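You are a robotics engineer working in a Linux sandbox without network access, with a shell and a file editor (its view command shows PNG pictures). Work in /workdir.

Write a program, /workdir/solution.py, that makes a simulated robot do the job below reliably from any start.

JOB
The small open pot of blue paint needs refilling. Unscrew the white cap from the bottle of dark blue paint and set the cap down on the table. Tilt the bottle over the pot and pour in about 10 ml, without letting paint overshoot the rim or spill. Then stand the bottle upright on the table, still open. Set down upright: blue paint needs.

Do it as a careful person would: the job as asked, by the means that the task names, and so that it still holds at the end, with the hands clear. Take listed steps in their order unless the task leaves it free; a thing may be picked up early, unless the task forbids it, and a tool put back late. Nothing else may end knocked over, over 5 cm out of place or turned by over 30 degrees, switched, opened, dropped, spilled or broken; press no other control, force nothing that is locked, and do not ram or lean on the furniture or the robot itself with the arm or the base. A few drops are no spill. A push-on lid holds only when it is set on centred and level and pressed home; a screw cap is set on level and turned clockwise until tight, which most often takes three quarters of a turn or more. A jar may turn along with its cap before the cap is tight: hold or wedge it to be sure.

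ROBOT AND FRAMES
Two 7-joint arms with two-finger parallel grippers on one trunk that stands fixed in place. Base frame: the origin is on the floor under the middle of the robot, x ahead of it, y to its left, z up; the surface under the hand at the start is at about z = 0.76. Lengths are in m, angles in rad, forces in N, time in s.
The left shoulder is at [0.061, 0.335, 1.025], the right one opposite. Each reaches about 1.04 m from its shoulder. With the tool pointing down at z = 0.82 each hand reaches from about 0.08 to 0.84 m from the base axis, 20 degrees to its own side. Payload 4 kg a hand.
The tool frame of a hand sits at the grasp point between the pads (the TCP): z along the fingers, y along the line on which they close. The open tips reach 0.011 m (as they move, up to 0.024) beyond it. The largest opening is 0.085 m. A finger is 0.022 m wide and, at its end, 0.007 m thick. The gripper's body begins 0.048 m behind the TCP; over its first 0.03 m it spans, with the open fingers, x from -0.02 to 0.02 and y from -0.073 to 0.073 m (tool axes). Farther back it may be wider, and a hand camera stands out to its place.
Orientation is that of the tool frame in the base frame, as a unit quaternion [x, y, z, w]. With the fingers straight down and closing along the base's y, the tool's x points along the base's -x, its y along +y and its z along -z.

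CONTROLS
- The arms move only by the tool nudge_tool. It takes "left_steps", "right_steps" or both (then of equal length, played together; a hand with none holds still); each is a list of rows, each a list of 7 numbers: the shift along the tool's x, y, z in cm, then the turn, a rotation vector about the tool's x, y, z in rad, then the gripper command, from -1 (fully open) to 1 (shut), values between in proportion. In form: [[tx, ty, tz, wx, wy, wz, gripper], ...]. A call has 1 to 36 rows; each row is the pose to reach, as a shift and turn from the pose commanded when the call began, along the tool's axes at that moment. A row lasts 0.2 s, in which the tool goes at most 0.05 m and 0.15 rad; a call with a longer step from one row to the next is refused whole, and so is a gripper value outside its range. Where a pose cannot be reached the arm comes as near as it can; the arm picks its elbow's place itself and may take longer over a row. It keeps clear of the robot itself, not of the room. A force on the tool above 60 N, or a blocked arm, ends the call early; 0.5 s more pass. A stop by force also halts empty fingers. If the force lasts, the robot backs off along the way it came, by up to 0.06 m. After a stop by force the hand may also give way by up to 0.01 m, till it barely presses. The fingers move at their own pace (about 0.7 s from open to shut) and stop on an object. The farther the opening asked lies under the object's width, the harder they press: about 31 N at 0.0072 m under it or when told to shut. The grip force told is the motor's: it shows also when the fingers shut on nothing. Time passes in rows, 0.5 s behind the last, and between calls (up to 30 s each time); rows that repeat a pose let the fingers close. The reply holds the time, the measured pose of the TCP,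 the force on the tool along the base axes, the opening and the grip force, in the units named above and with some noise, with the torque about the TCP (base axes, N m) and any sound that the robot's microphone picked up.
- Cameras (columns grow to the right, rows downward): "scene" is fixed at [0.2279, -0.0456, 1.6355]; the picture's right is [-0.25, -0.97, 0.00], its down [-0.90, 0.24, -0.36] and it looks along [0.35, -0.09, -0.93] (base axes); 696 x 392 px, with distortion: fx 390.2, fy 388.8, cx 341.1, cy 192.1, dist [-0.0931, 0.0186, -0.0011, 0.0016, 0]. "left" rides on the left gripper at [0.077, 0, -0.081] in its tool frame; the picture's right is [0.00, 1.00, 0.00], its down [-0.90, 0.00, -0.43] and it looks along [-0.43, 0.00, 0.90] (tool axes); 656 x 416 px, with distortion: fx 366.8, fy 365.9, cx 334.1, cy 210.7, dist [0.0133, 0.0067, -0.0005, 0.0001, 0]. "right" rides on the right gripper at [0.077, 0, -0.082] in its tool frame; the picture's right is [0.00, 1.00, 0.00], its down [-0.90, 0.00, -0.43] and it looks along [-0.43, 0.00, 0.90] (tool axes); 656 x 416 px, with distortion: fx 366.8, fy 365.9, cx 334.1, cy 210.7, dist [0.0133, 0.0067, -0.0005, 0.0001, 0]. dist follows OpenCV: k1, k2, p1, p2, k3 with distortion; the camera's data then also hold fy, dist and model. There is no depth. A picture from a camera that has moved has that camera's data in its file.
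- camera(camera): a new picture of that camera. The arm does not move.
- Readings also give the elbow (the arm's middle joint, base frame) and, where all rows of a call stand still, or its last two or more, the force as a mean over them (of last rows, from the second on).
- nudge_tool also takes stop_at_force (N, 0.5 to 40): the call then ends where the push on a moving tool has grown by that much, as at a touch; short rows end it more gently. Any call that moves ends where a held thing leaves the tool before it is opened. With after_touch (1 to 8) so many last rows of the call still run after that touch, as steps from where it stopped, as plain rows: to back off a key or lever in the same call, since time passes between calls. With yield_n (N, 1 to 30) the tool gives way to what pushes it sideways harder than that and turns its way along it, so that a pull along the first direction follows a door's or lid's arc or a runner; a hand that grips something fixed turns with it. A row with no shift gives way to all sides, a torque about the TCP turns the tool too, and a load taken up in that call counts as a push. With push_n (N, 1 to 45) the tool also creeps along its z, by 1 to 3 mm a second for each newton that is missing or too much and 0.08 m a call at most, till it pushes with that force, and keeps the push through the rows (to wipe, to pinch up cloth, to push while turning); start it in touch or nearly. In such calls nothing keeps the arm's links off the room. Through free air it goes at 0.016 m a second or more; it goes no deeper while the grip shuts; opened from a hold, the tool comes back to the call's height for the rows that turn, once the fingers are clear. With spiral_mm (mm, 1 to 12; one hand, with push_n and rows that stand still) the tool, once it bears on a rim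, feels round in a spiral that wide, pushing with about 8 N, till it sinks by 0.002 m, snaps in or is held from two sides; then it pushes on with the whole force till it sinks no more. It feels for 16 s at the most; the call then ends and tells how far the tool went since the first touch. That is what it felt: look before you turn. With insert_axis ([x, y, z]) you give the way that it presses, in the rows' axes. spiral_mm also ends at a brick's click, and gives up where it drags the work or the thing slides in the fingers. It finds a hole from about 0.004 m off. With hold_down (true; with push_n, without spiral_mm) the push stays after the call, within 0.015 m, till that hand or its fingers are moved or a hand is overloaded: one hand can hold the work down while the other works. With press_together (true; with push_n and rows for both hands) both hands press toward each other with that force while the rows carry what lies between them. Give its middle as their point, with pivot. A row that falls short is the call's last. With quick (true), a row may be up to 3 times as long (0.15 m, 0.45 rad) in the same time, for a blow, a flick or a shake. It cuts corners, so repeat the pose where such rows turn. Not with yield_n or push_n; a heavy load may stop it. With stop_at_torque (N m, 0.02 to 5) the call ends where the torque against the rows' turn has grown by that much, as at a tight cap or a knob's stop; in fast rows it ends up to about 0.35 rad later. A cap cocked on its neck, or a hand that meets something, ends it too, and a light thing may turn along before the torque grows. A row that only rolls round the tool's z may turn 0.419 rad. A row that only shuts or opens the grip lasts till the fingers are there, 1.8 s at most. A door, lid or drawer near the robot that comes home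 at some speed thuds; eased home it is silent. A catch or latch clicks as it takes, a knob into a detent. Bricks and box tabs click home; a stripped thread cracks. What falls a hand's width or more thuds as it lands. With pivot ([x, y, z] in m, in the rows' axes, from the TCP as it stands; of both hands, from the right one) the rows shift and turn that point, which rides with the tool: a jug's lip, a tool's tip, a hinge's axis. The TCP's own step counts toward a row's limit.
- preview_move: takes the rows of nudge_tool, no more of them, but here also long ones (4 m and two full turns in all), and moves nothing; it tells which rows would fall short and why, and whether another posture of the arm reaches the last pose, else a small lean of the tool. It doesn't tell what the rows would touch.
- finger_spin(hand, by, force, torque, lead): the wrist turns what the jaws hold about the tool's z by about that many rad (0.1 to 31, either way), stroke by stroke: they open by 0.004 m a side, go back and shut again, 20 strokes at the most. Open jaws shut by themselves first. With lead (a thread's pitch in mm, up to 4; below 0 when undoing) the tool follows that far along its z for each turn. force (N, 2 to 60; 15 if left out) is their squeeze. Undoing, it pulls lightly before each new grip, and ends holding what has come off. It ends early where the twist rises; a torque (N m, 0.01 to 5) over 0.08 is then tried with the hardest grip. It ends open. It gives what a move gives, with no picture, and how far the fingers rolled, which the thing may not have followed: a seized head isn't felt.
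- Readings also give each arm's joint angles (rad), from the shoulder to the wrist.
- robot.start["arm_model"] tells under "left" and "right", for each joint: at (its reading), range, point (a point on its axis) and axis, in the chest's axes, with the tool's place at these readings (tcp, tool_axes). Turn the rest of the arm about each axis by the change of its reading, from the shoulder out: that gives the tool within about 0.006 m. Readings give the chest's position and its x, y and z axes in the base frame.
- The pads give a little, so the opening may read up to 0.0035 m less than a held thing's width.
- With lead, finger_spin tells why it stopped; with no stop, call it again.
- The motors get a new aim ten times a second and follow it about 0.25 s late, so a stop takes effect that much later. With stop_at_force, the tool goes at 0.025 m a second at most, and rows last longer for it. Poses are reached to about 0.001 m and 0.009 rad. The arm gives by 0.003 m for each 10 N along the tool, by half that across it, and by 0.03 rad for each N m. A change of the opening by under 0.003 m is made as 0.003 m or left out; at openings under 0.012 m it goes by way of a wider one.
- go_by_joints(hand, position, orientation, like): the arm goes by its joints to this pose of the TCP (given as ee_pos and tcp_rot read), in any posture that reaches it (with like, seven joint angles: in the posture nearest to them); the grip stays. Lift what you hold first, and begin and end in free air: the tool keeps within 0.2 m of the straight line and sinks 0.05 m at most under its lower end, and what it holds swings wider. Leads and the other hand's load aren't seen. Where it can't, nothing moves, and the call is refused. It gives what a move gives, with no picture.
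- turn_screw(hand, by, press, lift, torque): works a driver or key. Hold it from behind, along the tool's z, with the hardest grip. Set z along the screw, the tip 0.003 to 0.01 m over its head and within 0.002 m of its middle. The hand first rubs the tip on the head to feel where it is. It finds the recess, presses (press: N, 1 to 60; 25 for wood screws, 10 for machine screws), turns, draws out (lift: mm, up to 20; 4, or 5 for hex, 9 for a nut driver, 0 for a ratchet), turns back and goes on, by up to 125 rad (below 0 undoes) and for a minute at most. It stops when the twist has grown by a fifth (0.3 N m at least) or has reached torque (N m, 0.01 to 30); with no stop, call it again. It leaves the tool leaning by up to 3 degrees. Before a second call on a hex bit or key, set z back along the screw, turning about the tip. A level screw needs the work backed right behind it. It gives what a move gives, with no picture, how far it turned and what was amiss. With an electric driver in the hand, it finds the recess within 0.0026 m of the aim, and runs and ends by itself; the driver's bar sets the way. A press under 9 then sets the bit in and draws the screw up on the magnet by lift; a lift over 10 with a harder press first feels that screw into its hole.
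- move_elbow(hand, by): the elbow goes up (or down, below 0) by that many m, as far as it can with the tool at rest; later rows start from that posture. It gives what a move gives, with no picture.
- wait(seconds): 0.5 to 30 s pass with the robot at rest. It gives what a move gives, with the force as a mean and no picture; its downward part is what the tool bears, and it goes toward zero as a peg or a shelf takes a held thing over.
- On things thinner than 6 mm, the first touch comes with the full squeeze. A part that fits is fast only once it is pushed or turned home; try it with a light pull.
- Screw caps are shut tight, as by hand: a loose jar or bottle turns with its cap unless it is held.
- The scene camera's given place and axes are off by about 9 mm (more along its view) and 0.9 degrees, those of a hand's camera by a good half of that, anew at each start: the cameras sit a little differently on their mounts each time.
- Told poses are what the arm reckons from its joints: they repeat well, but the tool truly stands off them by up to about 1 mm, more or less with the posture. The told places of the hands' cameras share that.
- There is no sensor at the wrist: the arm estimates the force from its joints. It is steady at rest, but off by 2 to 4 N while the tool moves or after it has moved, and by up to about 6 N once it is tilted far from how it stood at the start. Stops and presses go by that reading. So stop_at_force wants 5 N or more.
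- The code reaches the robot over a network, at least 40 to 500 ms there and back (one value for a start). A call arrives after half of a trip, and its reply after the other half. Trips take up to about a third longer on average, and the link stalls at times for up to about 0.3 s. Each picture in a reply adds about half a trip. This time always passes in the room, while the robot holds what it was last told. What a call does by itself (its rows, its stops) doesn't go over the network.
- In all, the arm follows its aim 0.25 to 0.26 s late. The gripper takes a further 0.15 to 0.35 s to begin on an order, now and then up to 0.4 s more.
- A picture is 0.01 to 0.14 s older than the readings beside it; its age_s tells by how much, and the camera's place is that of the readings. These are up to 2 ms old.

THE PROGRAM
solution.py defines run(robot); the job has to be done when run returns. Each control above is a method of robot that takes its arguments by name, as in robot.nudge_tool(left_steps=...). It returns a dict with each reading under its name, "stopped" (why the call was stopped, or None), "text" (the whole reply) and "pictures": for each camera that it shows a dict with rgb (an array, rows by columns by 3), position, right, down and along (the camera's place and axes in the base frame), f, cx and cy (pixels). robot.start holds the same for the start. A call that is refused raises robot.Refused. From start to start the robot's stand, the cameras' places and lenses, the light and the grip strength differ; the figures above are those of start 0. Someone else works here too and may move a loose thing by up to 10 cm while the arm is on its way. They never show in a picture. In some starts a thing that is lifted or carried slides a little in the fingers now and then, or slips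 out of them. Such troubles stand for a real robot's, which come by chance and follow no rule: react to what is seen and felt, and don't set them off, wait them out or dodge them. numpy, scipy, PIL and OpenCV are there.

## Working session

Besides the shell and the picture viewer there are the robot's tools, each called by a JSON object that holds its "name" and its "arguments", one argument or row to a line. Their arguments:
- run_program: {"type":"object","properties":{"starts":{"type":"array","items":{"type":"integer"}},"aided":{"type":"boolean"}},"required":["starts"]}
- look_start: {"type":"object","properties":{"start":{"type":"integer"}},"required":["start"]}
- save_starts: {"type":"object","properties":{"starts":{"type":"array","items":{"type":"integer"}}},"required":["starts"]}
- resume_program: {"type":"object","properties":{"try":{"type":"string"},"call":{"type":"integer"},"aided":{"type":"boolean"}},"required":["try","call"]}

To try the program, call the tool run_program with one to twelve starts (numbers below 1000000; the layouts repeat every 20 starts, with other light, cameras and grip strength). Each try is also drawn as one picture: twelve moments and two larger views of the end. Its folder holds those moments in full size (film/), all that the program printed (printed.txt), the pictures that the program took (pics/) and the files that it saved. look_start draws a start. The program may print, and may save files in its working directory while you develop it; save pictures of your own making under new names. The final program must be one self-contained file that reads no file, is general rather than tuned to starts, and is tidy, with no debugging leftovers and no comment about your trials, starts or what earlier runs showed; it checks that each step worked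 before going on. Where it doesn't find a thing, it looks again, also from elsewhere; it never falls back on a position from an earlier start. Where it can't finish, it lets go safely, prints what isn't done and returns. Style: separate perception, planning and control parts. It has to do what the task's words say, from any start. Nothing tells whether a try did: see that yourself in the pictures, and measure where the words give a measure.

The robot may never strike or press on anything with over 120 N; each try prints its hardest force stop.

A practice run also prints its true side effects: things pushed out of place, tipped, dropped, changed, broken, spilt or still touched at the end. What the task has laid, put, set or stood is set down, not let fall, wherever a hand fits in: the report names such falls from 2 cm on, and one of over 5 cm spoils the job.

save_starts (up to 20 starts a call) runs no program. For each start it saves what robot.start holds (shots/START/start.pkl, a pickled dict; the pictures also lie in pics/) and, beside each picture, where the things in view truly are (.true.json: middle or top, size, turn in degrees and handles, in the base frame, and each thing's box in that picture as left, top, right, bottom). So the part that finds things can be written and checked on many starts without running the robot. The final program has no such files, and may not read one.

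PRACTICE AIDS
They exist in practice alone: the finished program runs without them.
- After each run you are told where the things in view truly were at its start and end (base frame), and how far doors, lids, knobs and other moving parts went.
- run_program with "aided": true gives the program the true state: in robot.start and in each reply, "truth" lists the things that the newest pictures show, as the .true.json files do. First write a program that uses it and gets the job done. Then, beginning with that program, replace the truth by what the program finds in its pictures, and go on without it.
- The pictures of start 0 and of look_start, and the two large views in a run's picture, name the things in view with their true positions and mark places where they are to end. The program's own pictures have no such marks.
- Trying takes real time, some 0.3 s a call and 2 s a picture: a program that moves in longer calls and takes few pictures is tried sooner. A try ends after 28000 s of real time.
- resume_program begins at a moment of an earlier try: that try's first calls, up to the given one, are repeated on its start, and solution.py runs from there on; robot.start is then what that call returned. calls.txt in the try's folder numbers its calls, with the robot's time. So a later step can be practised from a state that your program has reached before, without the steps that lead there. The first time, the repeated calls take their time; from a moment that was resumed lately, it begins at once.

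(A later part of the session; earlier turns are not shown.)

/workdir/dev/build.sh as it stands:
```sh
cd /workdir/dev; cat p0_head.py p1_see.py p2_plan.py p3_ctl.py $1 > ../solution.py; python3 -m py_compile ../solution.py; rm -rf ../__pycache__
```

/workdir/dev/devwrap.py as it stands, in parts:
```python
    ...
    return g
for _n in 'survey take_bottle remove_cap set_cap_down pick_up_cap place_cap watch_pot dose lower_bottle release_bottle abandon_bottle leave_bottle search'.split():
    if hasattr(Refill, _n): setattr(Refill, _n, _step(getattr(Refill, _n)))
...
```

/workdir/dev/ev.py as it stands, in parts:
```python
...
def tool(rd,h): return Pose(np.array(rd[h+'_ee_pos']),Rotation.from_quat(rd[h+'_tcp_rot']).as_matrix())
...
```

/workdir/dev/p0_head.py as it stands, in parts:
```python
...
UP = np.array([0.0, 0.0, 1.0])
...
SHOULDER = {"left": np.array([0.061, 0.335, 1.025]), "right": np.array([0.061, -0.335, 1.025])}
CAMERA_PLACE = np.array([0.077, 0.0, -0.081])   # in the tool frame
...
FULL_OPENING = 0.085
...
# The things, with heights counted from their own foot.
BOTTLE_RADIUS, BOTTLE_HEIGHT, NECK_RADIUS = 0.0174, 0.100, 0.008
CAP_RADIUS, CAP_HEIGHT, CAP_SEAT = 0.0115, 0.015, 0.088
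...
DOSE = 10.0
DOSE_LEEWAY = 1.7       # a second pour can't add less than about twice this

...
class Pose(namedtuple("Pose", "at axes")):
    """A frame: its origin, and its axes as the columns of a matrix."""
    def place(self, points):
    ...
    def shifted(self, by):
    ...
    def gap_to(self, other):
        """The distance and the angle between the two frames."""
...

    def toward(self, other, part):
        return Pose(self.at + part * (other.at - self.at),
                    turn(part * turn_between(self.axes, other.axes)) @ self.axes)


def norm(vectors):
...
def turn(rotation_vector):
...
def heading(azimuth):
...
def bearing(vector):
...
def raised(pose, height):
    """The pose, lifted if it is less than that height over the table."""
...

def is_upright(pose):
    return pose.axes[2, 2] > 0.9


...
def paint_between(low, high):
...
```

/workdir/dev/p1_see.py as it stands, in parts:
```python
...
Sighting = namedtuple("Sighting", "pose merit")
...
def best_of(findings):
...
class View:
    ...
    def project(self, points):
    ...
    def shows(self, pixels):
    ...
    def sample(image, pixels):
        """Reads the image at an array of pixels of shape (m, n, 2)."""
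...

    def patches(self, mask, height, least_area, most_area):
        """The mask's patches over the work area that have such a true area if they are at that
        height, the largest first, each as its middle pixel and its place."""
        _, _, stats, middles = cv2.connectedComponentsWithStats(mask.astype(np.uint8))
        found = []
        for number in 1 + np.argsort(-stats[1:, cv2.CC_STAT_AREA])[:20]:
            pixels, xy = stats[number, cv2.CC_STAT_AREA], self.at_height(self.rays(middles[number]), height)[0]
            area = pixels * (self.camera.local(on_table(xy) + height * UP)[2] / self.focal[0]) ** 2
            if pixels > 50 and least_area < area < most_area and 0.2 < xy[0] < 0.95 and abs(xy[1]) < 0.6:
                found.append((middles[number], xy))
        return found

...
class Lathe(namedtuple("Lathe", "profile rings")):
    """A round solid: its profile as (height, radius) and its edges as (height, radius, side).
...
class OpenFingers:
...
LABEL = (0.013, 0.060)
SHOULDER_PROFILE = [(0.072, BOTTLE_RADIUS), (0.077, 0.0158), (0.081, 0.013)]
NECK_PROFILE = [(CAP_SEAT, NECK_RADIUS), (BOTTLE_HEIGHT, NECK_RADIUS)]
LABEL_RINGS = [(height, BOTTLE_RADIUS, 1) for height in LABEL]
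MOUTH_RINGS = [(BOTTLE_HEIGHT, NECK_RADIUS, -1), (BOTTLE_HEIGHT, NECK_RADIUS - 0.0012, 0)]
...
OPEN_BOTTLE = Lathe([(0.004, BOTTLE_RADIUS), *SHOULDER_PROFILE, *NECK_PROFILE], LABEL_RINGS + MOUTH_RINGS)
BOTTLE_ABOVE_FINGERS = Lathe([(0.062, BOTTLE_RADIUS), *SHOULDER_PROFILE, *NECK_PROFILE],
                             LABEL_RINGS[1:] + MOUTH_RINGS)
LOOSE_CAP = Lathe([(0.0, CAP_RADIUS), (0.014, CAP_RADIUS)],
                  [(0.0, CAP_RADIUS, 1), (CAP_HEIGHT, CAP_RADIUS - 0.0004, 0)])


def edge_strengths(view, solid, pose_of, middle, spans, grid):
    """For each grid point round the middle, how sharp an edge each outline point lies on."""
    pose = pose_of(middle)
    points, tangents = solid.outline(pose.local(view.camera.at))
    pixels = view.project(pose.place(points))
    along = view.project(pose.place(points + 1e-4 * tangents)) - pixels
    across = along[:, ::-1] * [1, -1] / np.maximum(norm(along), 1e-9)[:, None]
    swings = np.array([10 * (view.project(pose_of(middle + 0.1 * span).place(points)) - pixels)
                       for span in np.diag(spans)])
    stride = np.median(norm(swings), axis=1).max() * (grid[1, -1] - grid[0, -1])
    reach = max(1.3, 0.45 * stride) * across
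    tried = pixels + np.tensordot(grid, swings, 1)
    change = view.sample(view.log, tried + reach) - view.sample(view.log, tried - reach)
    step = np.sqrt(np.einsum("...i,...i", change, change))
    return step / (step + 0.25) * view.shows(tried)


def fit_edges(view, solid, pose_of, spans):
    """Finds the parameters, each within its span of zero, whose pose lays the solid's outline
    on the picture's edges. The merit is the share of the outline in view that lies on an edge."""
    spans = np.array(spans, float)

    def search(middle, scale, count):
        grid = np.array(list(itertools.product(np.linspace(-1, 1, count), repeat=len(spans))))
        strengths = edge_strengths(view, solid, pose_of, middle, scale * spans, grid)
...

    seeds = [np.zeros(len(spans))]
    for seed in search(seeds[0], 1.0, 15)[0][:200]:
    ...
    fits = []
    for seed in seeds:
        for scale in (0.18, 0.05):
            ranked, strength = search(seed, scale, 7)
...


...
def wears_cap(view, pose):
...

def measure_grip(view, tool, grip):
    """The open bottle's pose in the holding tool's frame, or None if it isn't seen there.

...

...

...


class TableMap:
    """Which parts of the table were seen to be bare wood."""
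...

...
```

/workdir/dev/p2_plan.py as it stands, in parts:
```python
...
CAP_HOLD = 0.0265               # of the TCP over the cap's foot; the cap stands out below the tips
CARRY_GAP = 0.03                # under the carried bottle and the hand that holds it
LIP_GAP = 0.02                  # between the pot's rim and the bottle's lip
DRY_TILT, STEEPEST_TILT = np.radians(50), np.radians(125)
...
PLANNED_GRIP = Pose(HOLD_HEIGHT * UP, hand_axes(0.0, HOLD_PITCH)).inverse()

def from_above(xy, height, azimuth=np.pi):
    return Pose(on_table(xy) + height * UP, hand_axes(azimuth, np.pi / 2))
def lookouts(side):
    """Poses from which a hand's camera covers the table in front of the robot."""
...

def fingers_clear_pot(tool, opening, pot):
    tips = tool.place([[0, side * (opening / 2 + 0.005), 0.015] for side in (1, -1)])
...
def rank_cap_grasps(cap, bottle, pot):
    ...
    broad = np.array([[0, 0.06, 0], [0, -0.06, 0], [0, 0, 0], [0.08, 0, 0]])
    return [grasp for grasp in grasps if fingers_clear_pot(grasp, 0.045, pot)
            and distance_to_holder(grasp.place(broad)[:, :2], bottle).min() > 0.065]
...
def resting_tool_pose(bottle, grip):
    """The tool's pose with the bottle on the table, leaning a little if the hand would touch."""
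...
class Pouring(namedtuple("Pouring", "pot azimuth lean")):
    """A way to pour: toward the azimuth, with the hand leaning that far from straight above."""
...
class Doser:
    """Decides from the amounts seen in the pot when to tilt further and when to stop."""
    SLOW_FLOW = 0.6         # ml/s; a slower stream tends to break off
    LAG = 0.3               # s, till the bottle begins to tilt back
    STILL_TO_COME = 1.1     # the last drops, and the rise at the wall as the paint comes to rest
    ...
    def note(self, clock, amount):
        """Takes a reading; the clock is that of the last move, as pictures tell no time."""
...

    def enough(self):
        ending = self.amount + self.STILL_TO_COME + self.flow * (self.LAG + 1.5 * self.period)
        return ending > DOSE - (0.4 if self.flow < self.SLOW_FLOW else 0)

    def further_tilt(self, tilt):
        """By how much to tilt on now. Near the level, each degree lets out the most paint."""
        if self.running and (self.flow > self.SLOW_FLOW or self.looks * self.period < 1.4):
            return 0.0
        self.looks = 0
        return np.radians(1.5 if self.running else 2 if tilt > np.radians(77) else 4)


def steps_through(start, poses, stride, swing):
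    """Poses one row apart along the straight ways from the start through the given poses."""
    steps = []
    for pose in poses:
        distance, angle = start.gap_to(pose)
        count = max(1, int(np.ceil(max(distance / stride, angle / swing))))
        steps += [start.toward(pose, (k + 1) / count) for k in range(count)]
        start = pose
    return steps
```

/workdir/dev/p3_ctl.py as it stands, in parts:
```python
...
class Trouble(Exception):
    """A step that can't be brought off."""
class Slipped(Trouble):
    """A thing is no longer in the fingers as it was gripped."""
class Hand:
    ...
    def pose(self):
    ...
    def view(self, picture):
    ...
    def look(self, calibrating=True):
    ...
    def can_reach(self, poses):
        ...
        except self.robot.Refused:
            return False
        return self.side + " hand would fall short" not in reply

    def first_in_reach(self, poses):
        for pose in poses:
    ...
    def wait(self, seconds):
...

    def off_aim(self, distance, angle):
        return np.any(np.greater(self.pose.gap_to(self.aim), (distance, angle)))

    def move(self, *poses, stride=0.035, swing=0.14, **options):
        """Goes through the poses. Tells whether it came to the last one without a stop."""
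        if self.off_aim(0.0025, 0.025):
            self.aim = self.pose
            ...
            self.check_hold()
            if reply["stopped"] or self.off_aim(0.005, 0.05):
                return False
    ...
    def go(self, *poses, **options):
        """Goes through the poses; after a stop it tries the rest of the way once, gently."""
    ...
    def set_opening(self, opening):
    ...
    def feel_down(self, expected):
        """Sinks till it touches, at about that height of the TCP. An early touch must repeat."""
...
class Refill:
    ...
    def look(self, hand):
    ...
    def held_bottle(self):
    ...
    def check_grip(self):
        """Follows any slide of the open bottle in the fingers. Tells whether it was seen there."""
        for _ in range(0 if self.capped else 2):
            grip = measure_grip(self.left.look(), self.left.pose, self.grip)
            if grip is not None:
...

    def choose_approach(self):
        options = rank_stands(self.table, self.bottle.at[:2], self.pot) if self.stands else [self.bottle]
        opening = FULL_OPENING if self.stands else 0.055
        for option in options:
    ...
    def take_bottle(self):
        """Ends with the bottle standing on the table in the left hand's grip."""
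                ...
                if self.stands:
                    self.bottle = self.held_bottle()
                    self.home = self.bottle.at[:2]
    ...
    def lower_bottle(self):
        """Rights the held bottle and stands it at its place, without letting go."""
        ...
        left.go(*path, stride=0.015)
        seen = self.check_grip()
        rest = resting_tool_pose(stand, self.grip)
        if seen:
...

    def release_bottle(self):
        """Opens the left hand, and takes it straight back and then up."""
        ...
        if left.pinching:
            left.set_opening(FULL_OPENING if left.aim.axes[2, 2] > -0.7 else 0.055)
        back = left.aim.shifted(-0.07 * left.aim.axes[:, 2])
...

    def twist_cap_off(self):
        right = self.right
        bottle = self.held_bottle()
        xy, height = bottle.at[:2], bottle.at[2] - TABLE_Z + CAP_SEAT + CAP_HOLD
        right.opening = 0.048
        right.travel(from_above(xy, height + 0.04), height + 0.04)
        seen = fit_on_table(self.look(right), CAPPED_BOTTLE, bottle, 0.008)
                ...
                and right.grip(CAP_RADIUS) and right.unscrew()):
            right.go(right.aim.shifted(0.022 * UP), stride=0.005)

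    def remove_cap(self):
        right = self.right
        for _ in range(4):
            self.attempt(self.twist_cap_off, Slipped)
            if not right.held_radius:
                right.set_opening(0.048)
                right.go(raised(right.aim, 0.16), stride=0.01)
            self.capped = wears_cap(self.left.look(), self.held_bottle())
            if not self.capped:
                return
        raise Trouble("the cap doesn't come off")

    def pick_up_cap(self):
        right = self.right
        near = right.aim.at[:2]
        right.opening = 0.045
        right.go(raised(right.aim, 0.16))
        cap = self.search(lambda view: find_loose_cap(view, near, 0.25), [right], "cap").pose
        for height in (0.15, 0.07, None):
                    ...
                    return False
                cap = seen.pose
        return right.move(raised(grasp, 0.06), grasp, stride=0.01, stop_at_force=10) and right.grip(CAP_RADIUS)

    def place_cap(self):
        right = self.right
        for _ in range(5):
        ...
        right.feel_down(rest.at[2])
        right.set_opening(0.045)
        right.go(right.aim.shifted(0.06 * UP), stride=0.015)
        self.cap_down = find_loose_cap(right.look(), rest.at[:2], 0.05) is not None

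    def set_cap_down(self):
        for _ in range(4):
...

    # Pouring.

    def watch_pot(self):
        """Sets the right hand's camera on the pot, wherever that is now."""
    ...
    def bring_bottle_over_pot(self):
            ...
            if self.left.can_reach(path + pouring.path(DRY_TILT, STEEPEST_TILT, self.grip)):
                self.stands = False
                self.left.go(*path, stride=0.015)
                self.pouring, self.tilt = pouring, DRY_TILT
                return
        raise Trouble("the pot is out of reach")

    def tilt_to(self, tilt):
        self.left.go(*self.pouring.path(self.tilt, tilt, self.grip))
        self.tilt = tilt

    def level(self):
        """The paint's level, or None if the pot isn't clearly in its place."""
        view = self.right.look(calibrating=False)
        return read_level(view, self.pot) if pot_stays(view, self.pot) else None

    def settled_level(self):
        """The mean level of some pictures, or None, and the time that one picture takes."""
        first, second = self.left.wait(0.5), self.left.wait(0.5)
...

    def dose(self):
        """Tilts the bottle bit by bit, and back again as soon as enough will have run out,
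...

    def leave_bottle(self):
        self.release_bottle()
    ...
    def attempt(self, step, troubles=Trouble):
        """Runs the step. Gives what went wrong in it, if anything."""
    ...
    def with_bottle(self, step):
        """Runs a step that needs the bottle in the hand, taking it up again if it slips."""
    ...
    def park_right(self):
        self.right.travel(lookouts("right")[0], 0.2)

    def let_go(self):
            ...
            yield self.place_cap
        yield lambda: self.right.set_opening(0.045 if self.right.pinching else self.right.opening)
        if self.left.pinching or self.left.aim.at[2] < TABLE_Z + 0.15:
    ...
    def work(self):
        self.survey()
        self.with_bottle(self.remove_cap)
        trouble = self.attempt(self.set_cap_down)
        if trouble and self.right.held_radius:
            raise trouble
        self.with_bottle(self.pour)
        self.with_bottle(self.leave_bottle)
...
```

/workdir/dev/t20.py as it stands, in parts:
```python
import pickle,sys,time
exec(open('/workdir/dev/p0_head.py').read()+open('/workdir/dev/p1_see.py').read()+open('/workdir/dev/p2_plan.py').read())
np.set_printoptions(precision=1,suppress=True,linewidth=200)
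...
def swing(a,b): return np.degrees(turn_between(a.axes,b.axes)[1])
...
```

```bash
cd /workdir/dev; mkdir -p old2; cp p?_*.py old2/; python3 - <<'E'
def edit(f, *pairs):
    s = open(f).read()
    for a, b in pairs:
        assert s.count(a) == 1, (f, a, s.count(a))
        s = s.replace(a, b)
    open(f, 'w').write(s)
def between(f, a, b):
    s = open(f).read(); i = s.index(a); return s[i:s.index(b, i)]

edit('p0_head.py',
 ("0.0174, 0.100, 0.008", "0.0174, 0.100, 0.0082"),
 ("DOSE_LEEWAY = 1.7       # a second pour can't add less than about twice this", "DOSE_LEEWAY = 1.0       # a further pour can't add less than about twice this"),
 ('''def is_upright(pose):
    return pose.axes[2, 2] > 0.9
''', '''def tilt_of(pose):
    return float(np.arccos(np.clip(pose.axes[2, 2], -1, 1)))


def is_upright(pose):
    return tilt_of(pose) < np.radians(25)


def box_grid(spans, counts):
    """Evenly spaced points, so many along each axis, that fill a box of these half widths."""
    return np.array(list(itertools.product(*(np.linspace(-1, 1, count) for count in counts)))) * spans
'''))

edit('p1_see.py',
 ('''BOTTLE_ABOVE_FINGERS = Lathe([(0.062, BOTTLE_RADIUS), *SHOULDER_PROFILE, *NECK_PROFILE],
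                             LABEL_RINGS[1:] + MOUTH_RINGS)
''', ''),
 ('''[(0.0, CAP_RADIUS, 1), (CAP_HEIGHT, CAP_RADIUS - 0.0004, 0)])
''', '''[(0.0, CAP_RADIUS, 1), (CAP_HEIGHT, CAP_RADIUS - 0.0004, 0)])
# The edges that the holding hand's camera sees, as (height, radius, from and to which degree):
# the mouth outside and inside, the neck's foot, the collar, the shoulder and the label.
HELD_BOTTLE_ARCS = [(BOTTLE_HEIGHT, NECK_RADIUS, -90, 90), (BOTTLE_HEIGHT, NECK_RADIUS - 0.0012, -180, 180),
                    (0.0856, 0.0088, 100, 260), (0.085, 0.0113, 90, 270),
                    (0.0717, BOTTLE_RADIUS, 100, 260), (LABEL[1], BOTTLE_RADIUS, 110, 250)]
'''),
 ('''    def patches(self, mask''', '''    def crossings(self, points, tangents):
        """The pixels of points on an edge, and the directions across that edge in the picture."""
        pixels = self.project(points)
        along = self.project(points + 1e-4 * tangents) - pixels
        return pixels, along[..., ::-1] * [1, -1] / np.maximum(norm(along), 1e-9)[..., None]

    def sharpness(self, pixels, reach):
        """From 0 to 1, how much the colour differs between that far before and behind each pixel."""
        change = self.sample(self.log, pixels + reach) - self.sample(self.log, pixels - reach)
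        step = np.sqrt(np.einsum("...i,...i", change, change))
        return step / (step + 0.25) * self.shows(pixels)

    def patches(self, mask'''),
 (between('p1_see.py', '    pixels = view.project(pose.place(points))\n    along', '    swings = np'),
  '    pixels, across = view.crossings(pose.place(points), tangents @ pose.axes.T)\n'),
 (between('p1_see.py', '    reach = max(1.3, 0.45 * stride)', 'def fit_edges'),
  '''    return view.sharpness(pixels + np.tensordot(grid, swings, 1), max(1.3, 0.45 * stride) * across)


def distinct(ranked, spacing, most):
    """The first few of the ranked points that lie that far apart along some axis."""
    chosen = []
    for point in ranked[:300]:
        if len(chosen) < most and all(np.any(abs(point - other) > spacing) for other in chosen):
            chosen.append(point)
    return chosen


'''),
 ('grid = np.array(list(itertools.product(np.linspace(-1, 1, count), repeat=len(spans))))', 'grid = box_grid(1, [count] * len(spans))'),
 (between('p1_see.py', '    seeds = [np.zeros(len(spans))]', '        for scale in (0.18'),
  '''    guess = np.zeros(len(spans))
    fits = []
    for seed in distinct([guess, *search(guess, 1.0, 15)[0]], 0.2 * spans, 5):
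'''),
 (between('p1_see.py', 'def measure_grip', 'class TableMap'),
  '''def measure_grip(view, tool, planned):
    """The open bottle's pose in the holding tool's frame, or None if it isn't seen there.

    It may have slid and swung far from the planned pose, in the plane of the pads. The search
    runs over shifts across the line of sight, sideways and along it, and over the swing."""
    heights, radii, angles = np.array([(height, radius, angle) for height, radius, first, last in HELD_BOTTLE_ARCS
                                       for angle in np.radians(np.arange(first, last + 1, 13))]).T
    points = radii[:, None] * heading(angles) + (heights[:, None] - CAP_SEAT) * UP
    neck = planned.place(CAP_SEAT * UP)
    sight = (neck - CAMERA_PLACE) / norm(neck - CAMERA_PLACE)
    shifts = np.array([np.cross([0, 1, 0], sight), [0, 1, 0], sight])

    def frames(tries):
        return neck + tries[:, :3] @ shifts, turn(tries[:, 3:] * [0, 1, 0]) @ planned.axes

    def ranked(tries, reach):
        necks, axes = frames(tries)
        turned = np.swapaxes(tool.axes @ axes, 1, 2)
        pixels, across = view.crossings(tool.place(necks)[:, None] + points @ turned,
                                        heading(angles + np.pi / 2) @ turned)
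        merits = view.sharpness(pixels, reach * across).mean(axis=1)
        return tries[np.argsort(-merits)], merits.max()

    coarse = box_grid([0.02, 0, 0.024, 0.5], [41, 1, 13, 15]) + [-0.013, 0, 0.002, 0.2]
    fine = box_grid([0.001, 0.001, 0.003, 0.06], [5, 3, 3, 5])
    fits = []
    for seed in distinct(ranked(coarse, 3.5)[0], [0.003, 1, 0.005, 0.12], 8):
        for scale, reach in ((1, 2.5), (0.5, 1.6), (0.25, 1.2), (0.12, 1.2)):
            tries, merit = ranked(seed + scale * fine, reach)
            seed = tries[0]
        necks, axes = frames(tries[:1])
        fits.append(Sighting(Pose(necks[0] - CAP_SEAT * axes[0, :, 2], axes[0]), merit))
    seen = best_of(fits)
    return seen.pose if seen.merit > 0.46 else None


'''))

edit('p2_plan.py',
 ('''def from_above(''', '''def has_slid(grip):
    """Whether the bottle sits too far off its planned place in the fingers to be poured from."""
    return grip.differs_from(PLANNED_GRIP, 0.012, np.radians(8))


def from_above('''),
 ('''def fingers_clear_pot''', '''def in_right_reach(xy):
    """That place, or the nearest one at which the right hand gets over the bottle's cap."""
    shoulder = SHOULDER["right"][:2]
    return shoulder + min(0.67, norm(xy - shoulder)) * heading(bearing(xy - shoulder))[:2]


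def fingers_clear_pot'''),
 (between('p2_plan.py', '    def enough(self):', 'def steps_through'),
  '''    def enough(self):
        ending = self.amount + self.STILL_TO_COME + self.flow * (self.LAG + 1.5 * self.period)
        return self.running and ending > DOSE - (0.3 if self.flow < self.SLOW_FLOW else 0)

    def stalled(self):
        """Paint that has come to rest in the neck gushes if it is tilted on, but runs gently
        again after the bottle has been tilted back."""
        return self.running and self.flow < self.NO_FLOW and self.looks * self.period > 2.2

    def further_tilt(self, tilt):
        """By how much to tilt on now. Near the level, each degree lets out the most paint."""
        if (self.running or self.first) and self.looks * self.period < 1.4:
            return 0.0
        if self.running and not self.NO_FLOW < self.flow < self.SLOW_FLOW:
            return 0.0
        self.looks = 0
        return np.radians(1.5 if self.running else 2 if tilt > np.radians(77) else 4)


'''),
 ('''    SLOW_FLOW = 0.6         # ml/s; a slower stream tends to break off
''', '''    SLOW_FLOW = 0.65        # ml/s; a slower stream tends to break off
    NO_FLOW = 0.2
'''))

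edit('p0_head.py', ('''    def toward(self''', '''    def differs_from(self, other, distance, angle):
        return bool(np.any(np.greater(self.gap_to(other), (distance, angle))))

    def toward(self'''))

edit('p3_ctl.py',
 ('''    def off_aim(self, distance, angle):
        return np.any(np.greater(self.pose.gap_to(self.aim), (distance, angle)))

''', ''),
 ('if self.off_aim(0.0025, 0.025):', 'if self.pose.differs_from(self.aim, 0.0025, 0.025):'),
 ('or self.off_aim(0.005, 0.05):', 'or self.pose.differs_from(self.aim, 0.005, 0.05):'),
 (between('p3_ctl.py', '            grip = measure_grip(', '    def choose_approach'),
  '''            grip = measure_grip(self.left.look(), self.left.pose, PLANNED_GRIP)
            if grip is not None:
                if grip.differs_from(self.grip, 0.004, np.radians(2.5)):
                    self.grip = grip
                    self.tilt = tilt_of(self.held_bottle())
                return True
        return False

'''),
 (between('p3_ctl.py', '        seen = self.check_grip()\n', '    def release_bottle'),
  '''        self.stands = False
        seen = self.check_grip()
        for _ in range(3):
            grip = self.grip
            rest = resting_tool_pose(stand, grip)
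            if seen:
                left.go(rest.shifted(0.012 * UP), stride=0.005)
            left.feel_down(rest.at[2] if seen else rest.at[2] - 0.015)
            seen = self.check_grip()
            if not self.grip.differs_from(grip, np.inf, np.radians(5)):
                break
            left.go(left.aim.shifted(0.012 * UP), stride=0.005)
        else:
            raise Slipped("the bottle keeps swinging in the fingers")
        self.bottle, self.stands = stand, True

'''),
 (between('p3_ctl.py', '    def twist_cap_off', '        bottle = self.held_bottle()'),
  '''    def twist_cap_off(self):
        right = self.right
        if norm(in_right_reach(self.home) - self.home) > 0.01:
            self.home = in_right_reach(self.home)
            self.lower_bottle()
'''),
 (between('p3_ctl.py', '            right.go(right.aim.shifted(0.022 * UP)', '    def pick_up_cap'),
  '''            right.go(right.aim.shifted(0.022 * UP), stride=0.005)
            self.capped = False

'''),
 ('''        near = right.aim.at[:2]
        right.opening = 0.045
        right.go(raised(right.aim, 0.16))
''', '''        near = right.aim.at[:2]
'''),
 ('''                    return False
                cap = seen.pose
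        return right.move(raised(grasp, 0.06), grasp, stride=0.01, stop_at_force=10) and right.grip(CAP_RADIUS)
''', '''                    return
                cap = seen.pose
        if right.move(raised(grasp, 0.06), grasp, stride=0.01, stop_at_force=10):
            right.grip(CAP_RADIUS)
'''),
 (between('p3_ctl.py', '    def set_cap_down', '    # Pouring.'),
  '''    def remove_cap(self):
        """Unscrews the cap and sets it down, fetching it again from wherever it may fall."""
        right = self.right
        for _ in range(6):
            self.attempt(self.twist_cap_off if self.capped else self.pick_up_cap, Slipped)
            if right.held_radius:
                self.attempt(self.place_cap, Slipped)
            if not self.cap_down:
                right.set_opening(CAP_OPENING)
                right.go(raised(right.aim, 0.16), stride=0.01)
            self.capped = wears_cap(self.left.look(), self.held_bottle())
            if self.cap_down and not self.capped:
                return
        raise Trouble("the cap can't be brought to the table")

'''),
 ('right.opening = 0.048', 'right.opening = CAP_OPENING'),
 ('        right.set_opening(0.045)\n', '        right.set_opening(CAP_OPENING)\n'),
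 ('self.right.set_opening(0.045 if', 'self.right.set_opening(CAP_OPENING if'),
 ('opening = FULL_OPENING if self.stands else 0.055', 'opening = FULL_OPENING if self.stands else LYING_OPENING'),
 ('> -0.7 else 0.055)', '> -0.7 else LYING_OPENING)'),
 (between('p3_ctl.py', '    def dose(self):', '    def leave_bottle'),
  '''    def let_paint_run(self, amount_at, period):
        """Tilts the bottle bit by bit until enough will have run out or the paint stops running.
        Tells whether the pot and the bottle stayed in their places."""
        doser = Doser(self.poured, period)
        while (level := self.level()) is not None:
            doser.note(self.readings["clock"], amount_at(level))
            if doser.running:
                self.poured = doser.amount + doser.STILL_TO_COME
            if doser.enough() or doser.stalled():
                return True
            further = doser.further_tilt(self.tilt)
            if further:
                in_hand = doser.running or (self.check_grip() and not has_slid(self.grip))
                if not in_hand or self.tilt >= STEEPEST_TILT:
                    break
                self.tilt_to(self.tilt + further)
        return False

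    def dose(self):
        """Pours, tilts back and reads how much has come, until that is enough or something moves."""
        before = self.poured
        empty, period = self.settled_level()
        if empty is None:
            return

        def amount_at(level):
            return before + paint_between(empty, level)

        for _ in range(4):
            in_order = self.let_paint_run(amount_at, period)
            steepest = self.tilt
            self.tilt_to(max(DRY_TILT, steepest - np.radians(25)))
            self.left.wait(3)
            level, _ = self.settled_level()
            if level is None:
                return
            self.poured = amount_at(level)
            if self.has_poured() or not (in_order and self.check_grip()) or has_slid(self.grip):
                return
            self.tilt_to(steepest)

    def has_poured(self):
        return self.poured > DOSE - DOSE_LEEWAY

    def pour(self):
        for _ in range(7):
            if self.has_poured():
                return
            if has_slid(self.grip):
                self.release_bottle()
                self.take_bottle()
            self.watch_pot()
            self.bring_bottle_over_pot()
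            self.dose()
            self.lower_bottle()
        if not self.has_poured():
            raise Trouble("too little paint came out")

'''),
 ('''        self.with_bottle(self.remove_cap)
        trouble = self.attempt(self.set_cap_down)
        if trouble and self.right.held_radius:
            raise trouble
''', '''        trouble = self.attempt(lambda: self.with_bottle(self.remove_cap))
        if trouble and (self.capped or self.right.held_radius):
            raise trouble
'''),
 ('lookouts("right")[0], 0.2)', 'lookouts("right")[-1], 0.2)'),
)
edit('p2_plan.py',
 ('CARRY_GAP = 0.03 ', 'CAP_OPENING, LYING_OPENING = 0.047, 0.055      # of fingers round the cap and the lying bottle\nCARRY_GAP = 0.03 '),
 ('fingers_clear_pot(grasp, 0.045, pot)', 'fingers_clear_pot(grasp, CAP_OPENING, pot)'))
E
sed -i "s/set_cap_down pick_up_cap/twist_cap_off let_paint_run pick_up_cap/" devwrap.py
sh build.sh; python3 -m pyflakes ../solution.py 2>&1 | head; OMP_NUM_THREADS=1 python3 t20.py | cut -c1-100 | awk '{print}' | head -70
```

```text
python3.13: No module named pyflakes
a0 [-3.4  0.4  2.1] 3 mouth err [ 1.9 -0.5 -1.2] swing err 0.3 t 0.46
a1 [-3.7  0.1  1.5] 3 mouth err [ 2.3 -0.3 -0.8] swing err 0.0 t 0.35
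a6 [-11.7  -0.3   2.2] 0 mouth err [ 1.5  0.4 -0.4] swing err -0.2 t 0.39
a7 [-12.2   0.1   2.3] 0 mouth err [ 2.3  0.5 -0.4] swing err -0.2 t 0.31
a10 [-56.6  -2.2  14.9] 12 mouth err [ 23.8   1.2 -25. ] swing err 30.9 t 0.3
a11 [-57.5   2.4  40.5] 40 NONE 0.29
b12 [-24.1  -0.2   4.7] 0 mouth err [ 2.1 -0.4 -1.8] swing err 0.8 t 0.28
b13 [ 2.1 -0.3  3.6] 12 mouth err [ 1.4 -0.2 -0.5] swing err 0.1 t 0.36
b14 [-4.9 -0.   0.6] 25 mouth err [ 2.2  0.  -0.7] swing err -0.1 t 0.3
b15 [-12.1   0.   16.1] 20 mouth err [ 1.4 -0.   0.6] swing err -0.6 t 0.29
b16 [-16.4  -0.2   1.2] -10 mouth err [0.9 0.2 0.5] swing err -1.3 t 0.28
b17 [-26.9   0.4   7.6] -13 mouth err [ 1.1 -0.3 -0. ] swing err -1.0 t 0.29
b18 [ 5.5 -0.2 -4.2] 15 mouth err [ 1.6  0.  -0.4] swing err 0.2 t 0.29
b19 [-6.8  0.1 -6. ] 4 mouth err [ 2.1 -0.4 -0.3] swing err 0.3 t 0.31
b20 [-7.7 -0.2  9.6] 35 mouth err [ 2.3 -0.3 -0.6] swing err 0.4 t 0.3
b21 [-28.9  -0.4   6.9] 10 mouth err [ 2.1  0.2 -0.1] swing err 0.0 t 0.27
b22 [-3.8 -0.4  2.3] 3 mouth err [ 1.9  0.5 -1.2] swing err 0.1 t 0.28
b23 [-3.1  0.4  2.1] 3 mouth err [ 1.9 -0.3 -1. ] swing err 0.9 t 0.27
b26 [-8.5  0.7  4.9] 6 mouth err [ 1.7 -1.2  0.1] swing err -0.2 t 0.31
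b27 [-7.6  0.6  5.7] 6 mouth err [ 2.  -0.8 -1. ] swing err 0.2 t 0.3
b32 [-12.9   0.2   4. ] 9 mouth err [ 2.  -0.9 -0.7] swing err -0.0 t 0.33
b33 [-12.6   0.2   4.1] 9 mouth err [ 1.7 -0.4 -0.9] swing err 0.3 t 0.33
b40 [-16.8  -0.3   3.6] 17 mouth err [ 2.4  0.4 -0.8] swing err -0.1 t 0.32
b41 [-16.2  -0.2   3.4] 17 mouth err [ 2.6 -0.  -0.4] swing err -0.4 t 0.27
b50 [-2.5  0.2 -2.9] 3 mouth err [ 1.5 -0.7 -0.6] swing err 0.6 t 0.33
b51 [-3.2  0.2 -2.2] 3 mouth err [ 1.9 -0.5 -0.7] swing err 0.2 t 0.33
b54 [-17.7   0.    3. ] 15 mouth err [ 2.4 -0.9 -0.7] swing err 0.0 t 0.28
b55 [-17.1   0.2   3.4] 15 mouth err [ 2.  -0.9 -0.9] swing err 0.6 t 0.28
b66 [-11.4   0.3   1.1] 18 mouth err [ 2.3  0.  -0.7] swing err 0.4 t 0.31
b67 [-12.7   0.1  -0.7] 22 mouth err [ 2.4  0.  -0.5] swing err 0.2 t 0.32
c72 [-0.5 -0.   2.6] 0 mouth err [ 0.7 -0.7 -0.8] swing err 0.5 t 0.41
c90 [ 0.4 -0.7  2.6] 0 mouth err [-0.2  0.5 -0.7] swing err -0.4 t 0.4
c91 [0.5 0.1 3.1] 0 mouth err [ 0.  -0.1 -0.5] swing err -0.6 t 0.38
c94 [ 0.7 -0.5  2.6] 0 mouth err [-0.5 -0.1 -1.6] swing err 0.5 t 0.43
c95 [-1.   0.5  2.9] 0 mouth err [-1.8 -0.2 -1. ] swing err -0.2 t 0.37
c96 [-0.6  0.8  3.6] 0 mouth err [-0.9 -0.4 -3.1] swing err 1.4 t 0.36
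c97 [-0.7  0.8  3.8] 0 mouth err [-1.  -0.7 -3.4] swing err 1.1 t 0.34
c98 [0.3 0.5 3.5] 0 mouth err [-1.8 -0.5 -3. ] swing err 0.9 t 0.34
c99 [0.3 0.8 2.3] 0 mouth err [-3.  -0.4 -2.3] swing err 0.9 t 0.32
c110 [-29.8   0.8   7.9] 0 mouth err [-0.4 -1.  -0.7] swing err -1.0 t 0.31
c111 [-29.5   0.8   7.2] 0 mouth err [ 1.4 -1.3 -2.1] swing err 0.9 t 0.33
c112 [-28.8   1.1   7. ] 0 mouth err [ 0.4 -1.2 -0.5] swing err 0.5 t 0.43
c113 [-28.3  -0.1   7.4] 0 mouth err [ 1.  -1.2 -1.9] swing err 0.7 t 0.34
c114 [-30.4   1.3   7.4] 0 mouth err [ 2.3 -2.1 -1.7] swing err 0.9 t 0.32
c124 [-0.7  0.3  2.9] 0 mouth err [ 0.4 -0.7  0.3] swing err -1.5 t 0.38
c126 [-1.3 -0.5  2.4] 0 mouth err [ 2.   0.1 -0.3] swing err 0.0 t 0.32
c127 [-1.8  0.2  2.3] 0 mouth err [ 2.3 -0.3 -0.3] swing err 0.2 t 0.3
c128 [-2.2 -0.3  4.1] 0 mouth err [ 2.3  0.2 -1.3] swing err 0.2 t 0.3
c129 [ 0.5 -2.8  0. ] 0 mouth err [0.2 2.2 0.8] swing err 0.2 t 0.3
c135 [-1.3  0.3  3. ] 0 mouth err [-1.4 -0.1 -0.9] swing err 0.0 t 0.36
c136 [0.1 0.6 3.6] 0 mouth err [-1.7 -0.5 -3.1] swing err 1.1 t 0.4
c137 [-0.7  0.4  4. ] 0 mouth err [-1.1 -0.3 -3.3] swing err 0.9 t 0.34
c138 [-0.4  0.5  3.7] 0 mouth err [-0.9 -0.5 -3.6] swing err 1.1 t 0.33
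c139 [-0.1  0.4  2.8] 0 mouth err [-2.8  0.2 -1.8] swing err 0.7 t 0.35
```

```bash
cd /workdir/dev; ls; wc -l p*.py; cat build.sh; cat p0_head.py
```

```text
build.sh
devwrap.py
e1.py
e2.py
e3.py
e4.py
e5.py
ev.py
exp1.py
exp2.py
exp3.py
g.sh
grips_a.pkl
grips_b.pkl
grips_c.pkl
ids.py
inhand.py
inject.py
kin.py
lib0.py
mk_d.py
mo.py
old
old2
p0_head.py
p1_see.py
p2_plan.py
p3_ctl.py
sum.sh
t1.py
t10.py
t11.py
t12.py
t13.py
t14.py
t15.py
t16.py
t17.py
t18.py
t19.py
t2.py
t20.py
t21.py
t22.py
t23.py
t24.py
t3.py
t4.py
t5.py
t6.py
t7.py
t8.py
t9.py
vis0.py
  131 p0_head.py
  417 p1_see.py
  236 p2_plan.py
  540 p3_ctl.py
 1324 total
cd /workdir/dev; cat p0_head.py p1_see.py p2_plan.py p3_ctl.py $1 > ../solution.py; python3 -m py_compile ../solution.py; rm -rf ../__pycache__
"""Refill the small pot of blue paint from the bottle of dark blue paint.

The left hand takes the bottle from the side and keeps it throughout. The right hand unscrews
the cap, sets it down, and then holds its camera on the pot, so that the pour can be dosed by
the rise of the paint. Lengths are in m, angles in rad and volumes in ml.
"""
import itertools
from collections import namedtuple

import cv2
import numpy as np
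from scipy.optimize import least_squares
from scipy.spatial.transform import Rotation
from scipy.stats import theilslopes

UP = np.array([0.0, 0.0, 1.0])
TABLE_Z = 0.76

# The robot.
SHOULDER = {"left": np.array([0.061, 0.335, 1.025]), "right": np.array([0.061, -0.335, 1.025])}
CAMERA_PLACE = np.array([0.077, 0.0, -0.081])   # in the tool frame
CAMERA_SQUINT = np.radians(25.5)                # between the camera's axis and the fingers
FULL_OPENING = 0.085
WRIST_BEHIND = 0.31                             # from the TCP to the wrist's bend

# The things, with heights counted from their own foot.
BOTTLE_RADIUS, BOTTLE_HEIGHT, NECK_RADIUS = 0.0174, 0.100, 0.0082
CAP_RADIUS, CAP_HEIGHT, CAP_SEAT = 0.0115, 0.015, 0.088
POT_RADIUS, POT_BORE, POT_HEIGHT = 0.024, 0.0226, 0.028

DOSE = 10.0
DOSE_LEEWAY = 1.0       # a further pour can't add less than about twice this


# ------------------------------------------------------------------------------ geometry

class Pose(namedtuple("Pose", "at axes")):
    """A frame: its origin, and its axes as the columns of a matrix."""

    def place(self, points):
        return self.at + np.asarray(points) @ self.axes.T

    def local(self, points):
        return (np.asarray(points) - self.at) @ self.axes

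    def carry(self, other):
        return Pose(self.place(other.at), self.axes @ other.axes)

    def inverse(self):
        return Pose(-self.at @ self.axes, self.axes.T)

    def shifted(self, by):
        return Pose(self.at + by, self.axes)

    def gap_to(self, other):
        """The distance and the angle between the two frames."""
        return norm(other.at - self.at), norm(turn_between(self.axes, other.axes))

    def differs_from(self, other, distance, angle):
        return bool(np.any(np.greater(self.gap_to(other), (distance, angle))))

    def toward(self, other, part):
        return Pose(self.at + part * (other.at - self.at),
                    turn(part * turn_between(self.axes, other.axes)) @ self.axes)


def norm(vectors):
    return np.linalg.norm(vectors, axis=-1)


def turn(rotation_vector):
    return Rotation.from_rotvec(rotation_vector).as_matrix()


def turn_between(first, second):
    return Rotation.from_matrix(second @ first.T).as_rotvec()


def heading(azimuth):
    return np.stack([np.cos(azimuth), np.sin(azimuth), np.zeros_like(azimuth)], axis=-1)


RING = heading(np.linspace(0, 2 * np.pi, 24, endpoint=False))


def bearing(vector):
    return float(np.arctan2(vector[1], vector[0]))


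def on_table(xy):
    return np.array([xy[0], xy[1], TABLE_Z])


def standing(xy, azimuth=0.0):
    """The pose of a round thing on its foot. Its x axis is the way that a holding hand points."""
    return Pose(on_table(xy), turn(azimuth * UP))


def lying(xy, azimuth, radius, length):
    """The pose of a round thing on its side, with its middle at xy and its top toward the azimuth."""
    return Pose(on_table(xy) + radius * UP - length / 2 * heading(azimuth),
                turn(azimuth * UP) @ turn([0, np.pi / 2, 0]))


def raised(pose, height):
    """The pose, lifted if it is less than that height over the table."""
    return pose.shifted(max(0.0, TABLE_Z + height - pose.at[2]) * UP)


def tilt_of(pose):
    return float(np.arccos(np.clip(pose.axes[2, 2], -1, 1)))


def is_upright(pose):
    return tilt_of(pose) < np.radians(25)


def box_grid(spans, counts):
    """Evenly spaced points, so many along each axis, that fill a box of these half widths."""
    return np.array(list(itertools.product(*(np.linspace(-1, 1, count) for count in counts)))) * spans


def paint_radius(level):
    """The radius of the paint's surface in the slightly tapered pot."""
    return POT_BORE - 0.095 * (POT_HEIGHT - level)


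def paint_between(low, high):
    return 1e6 * np.pi * paint_radius((low + high) / 2) ** 2 * (high - low)
```

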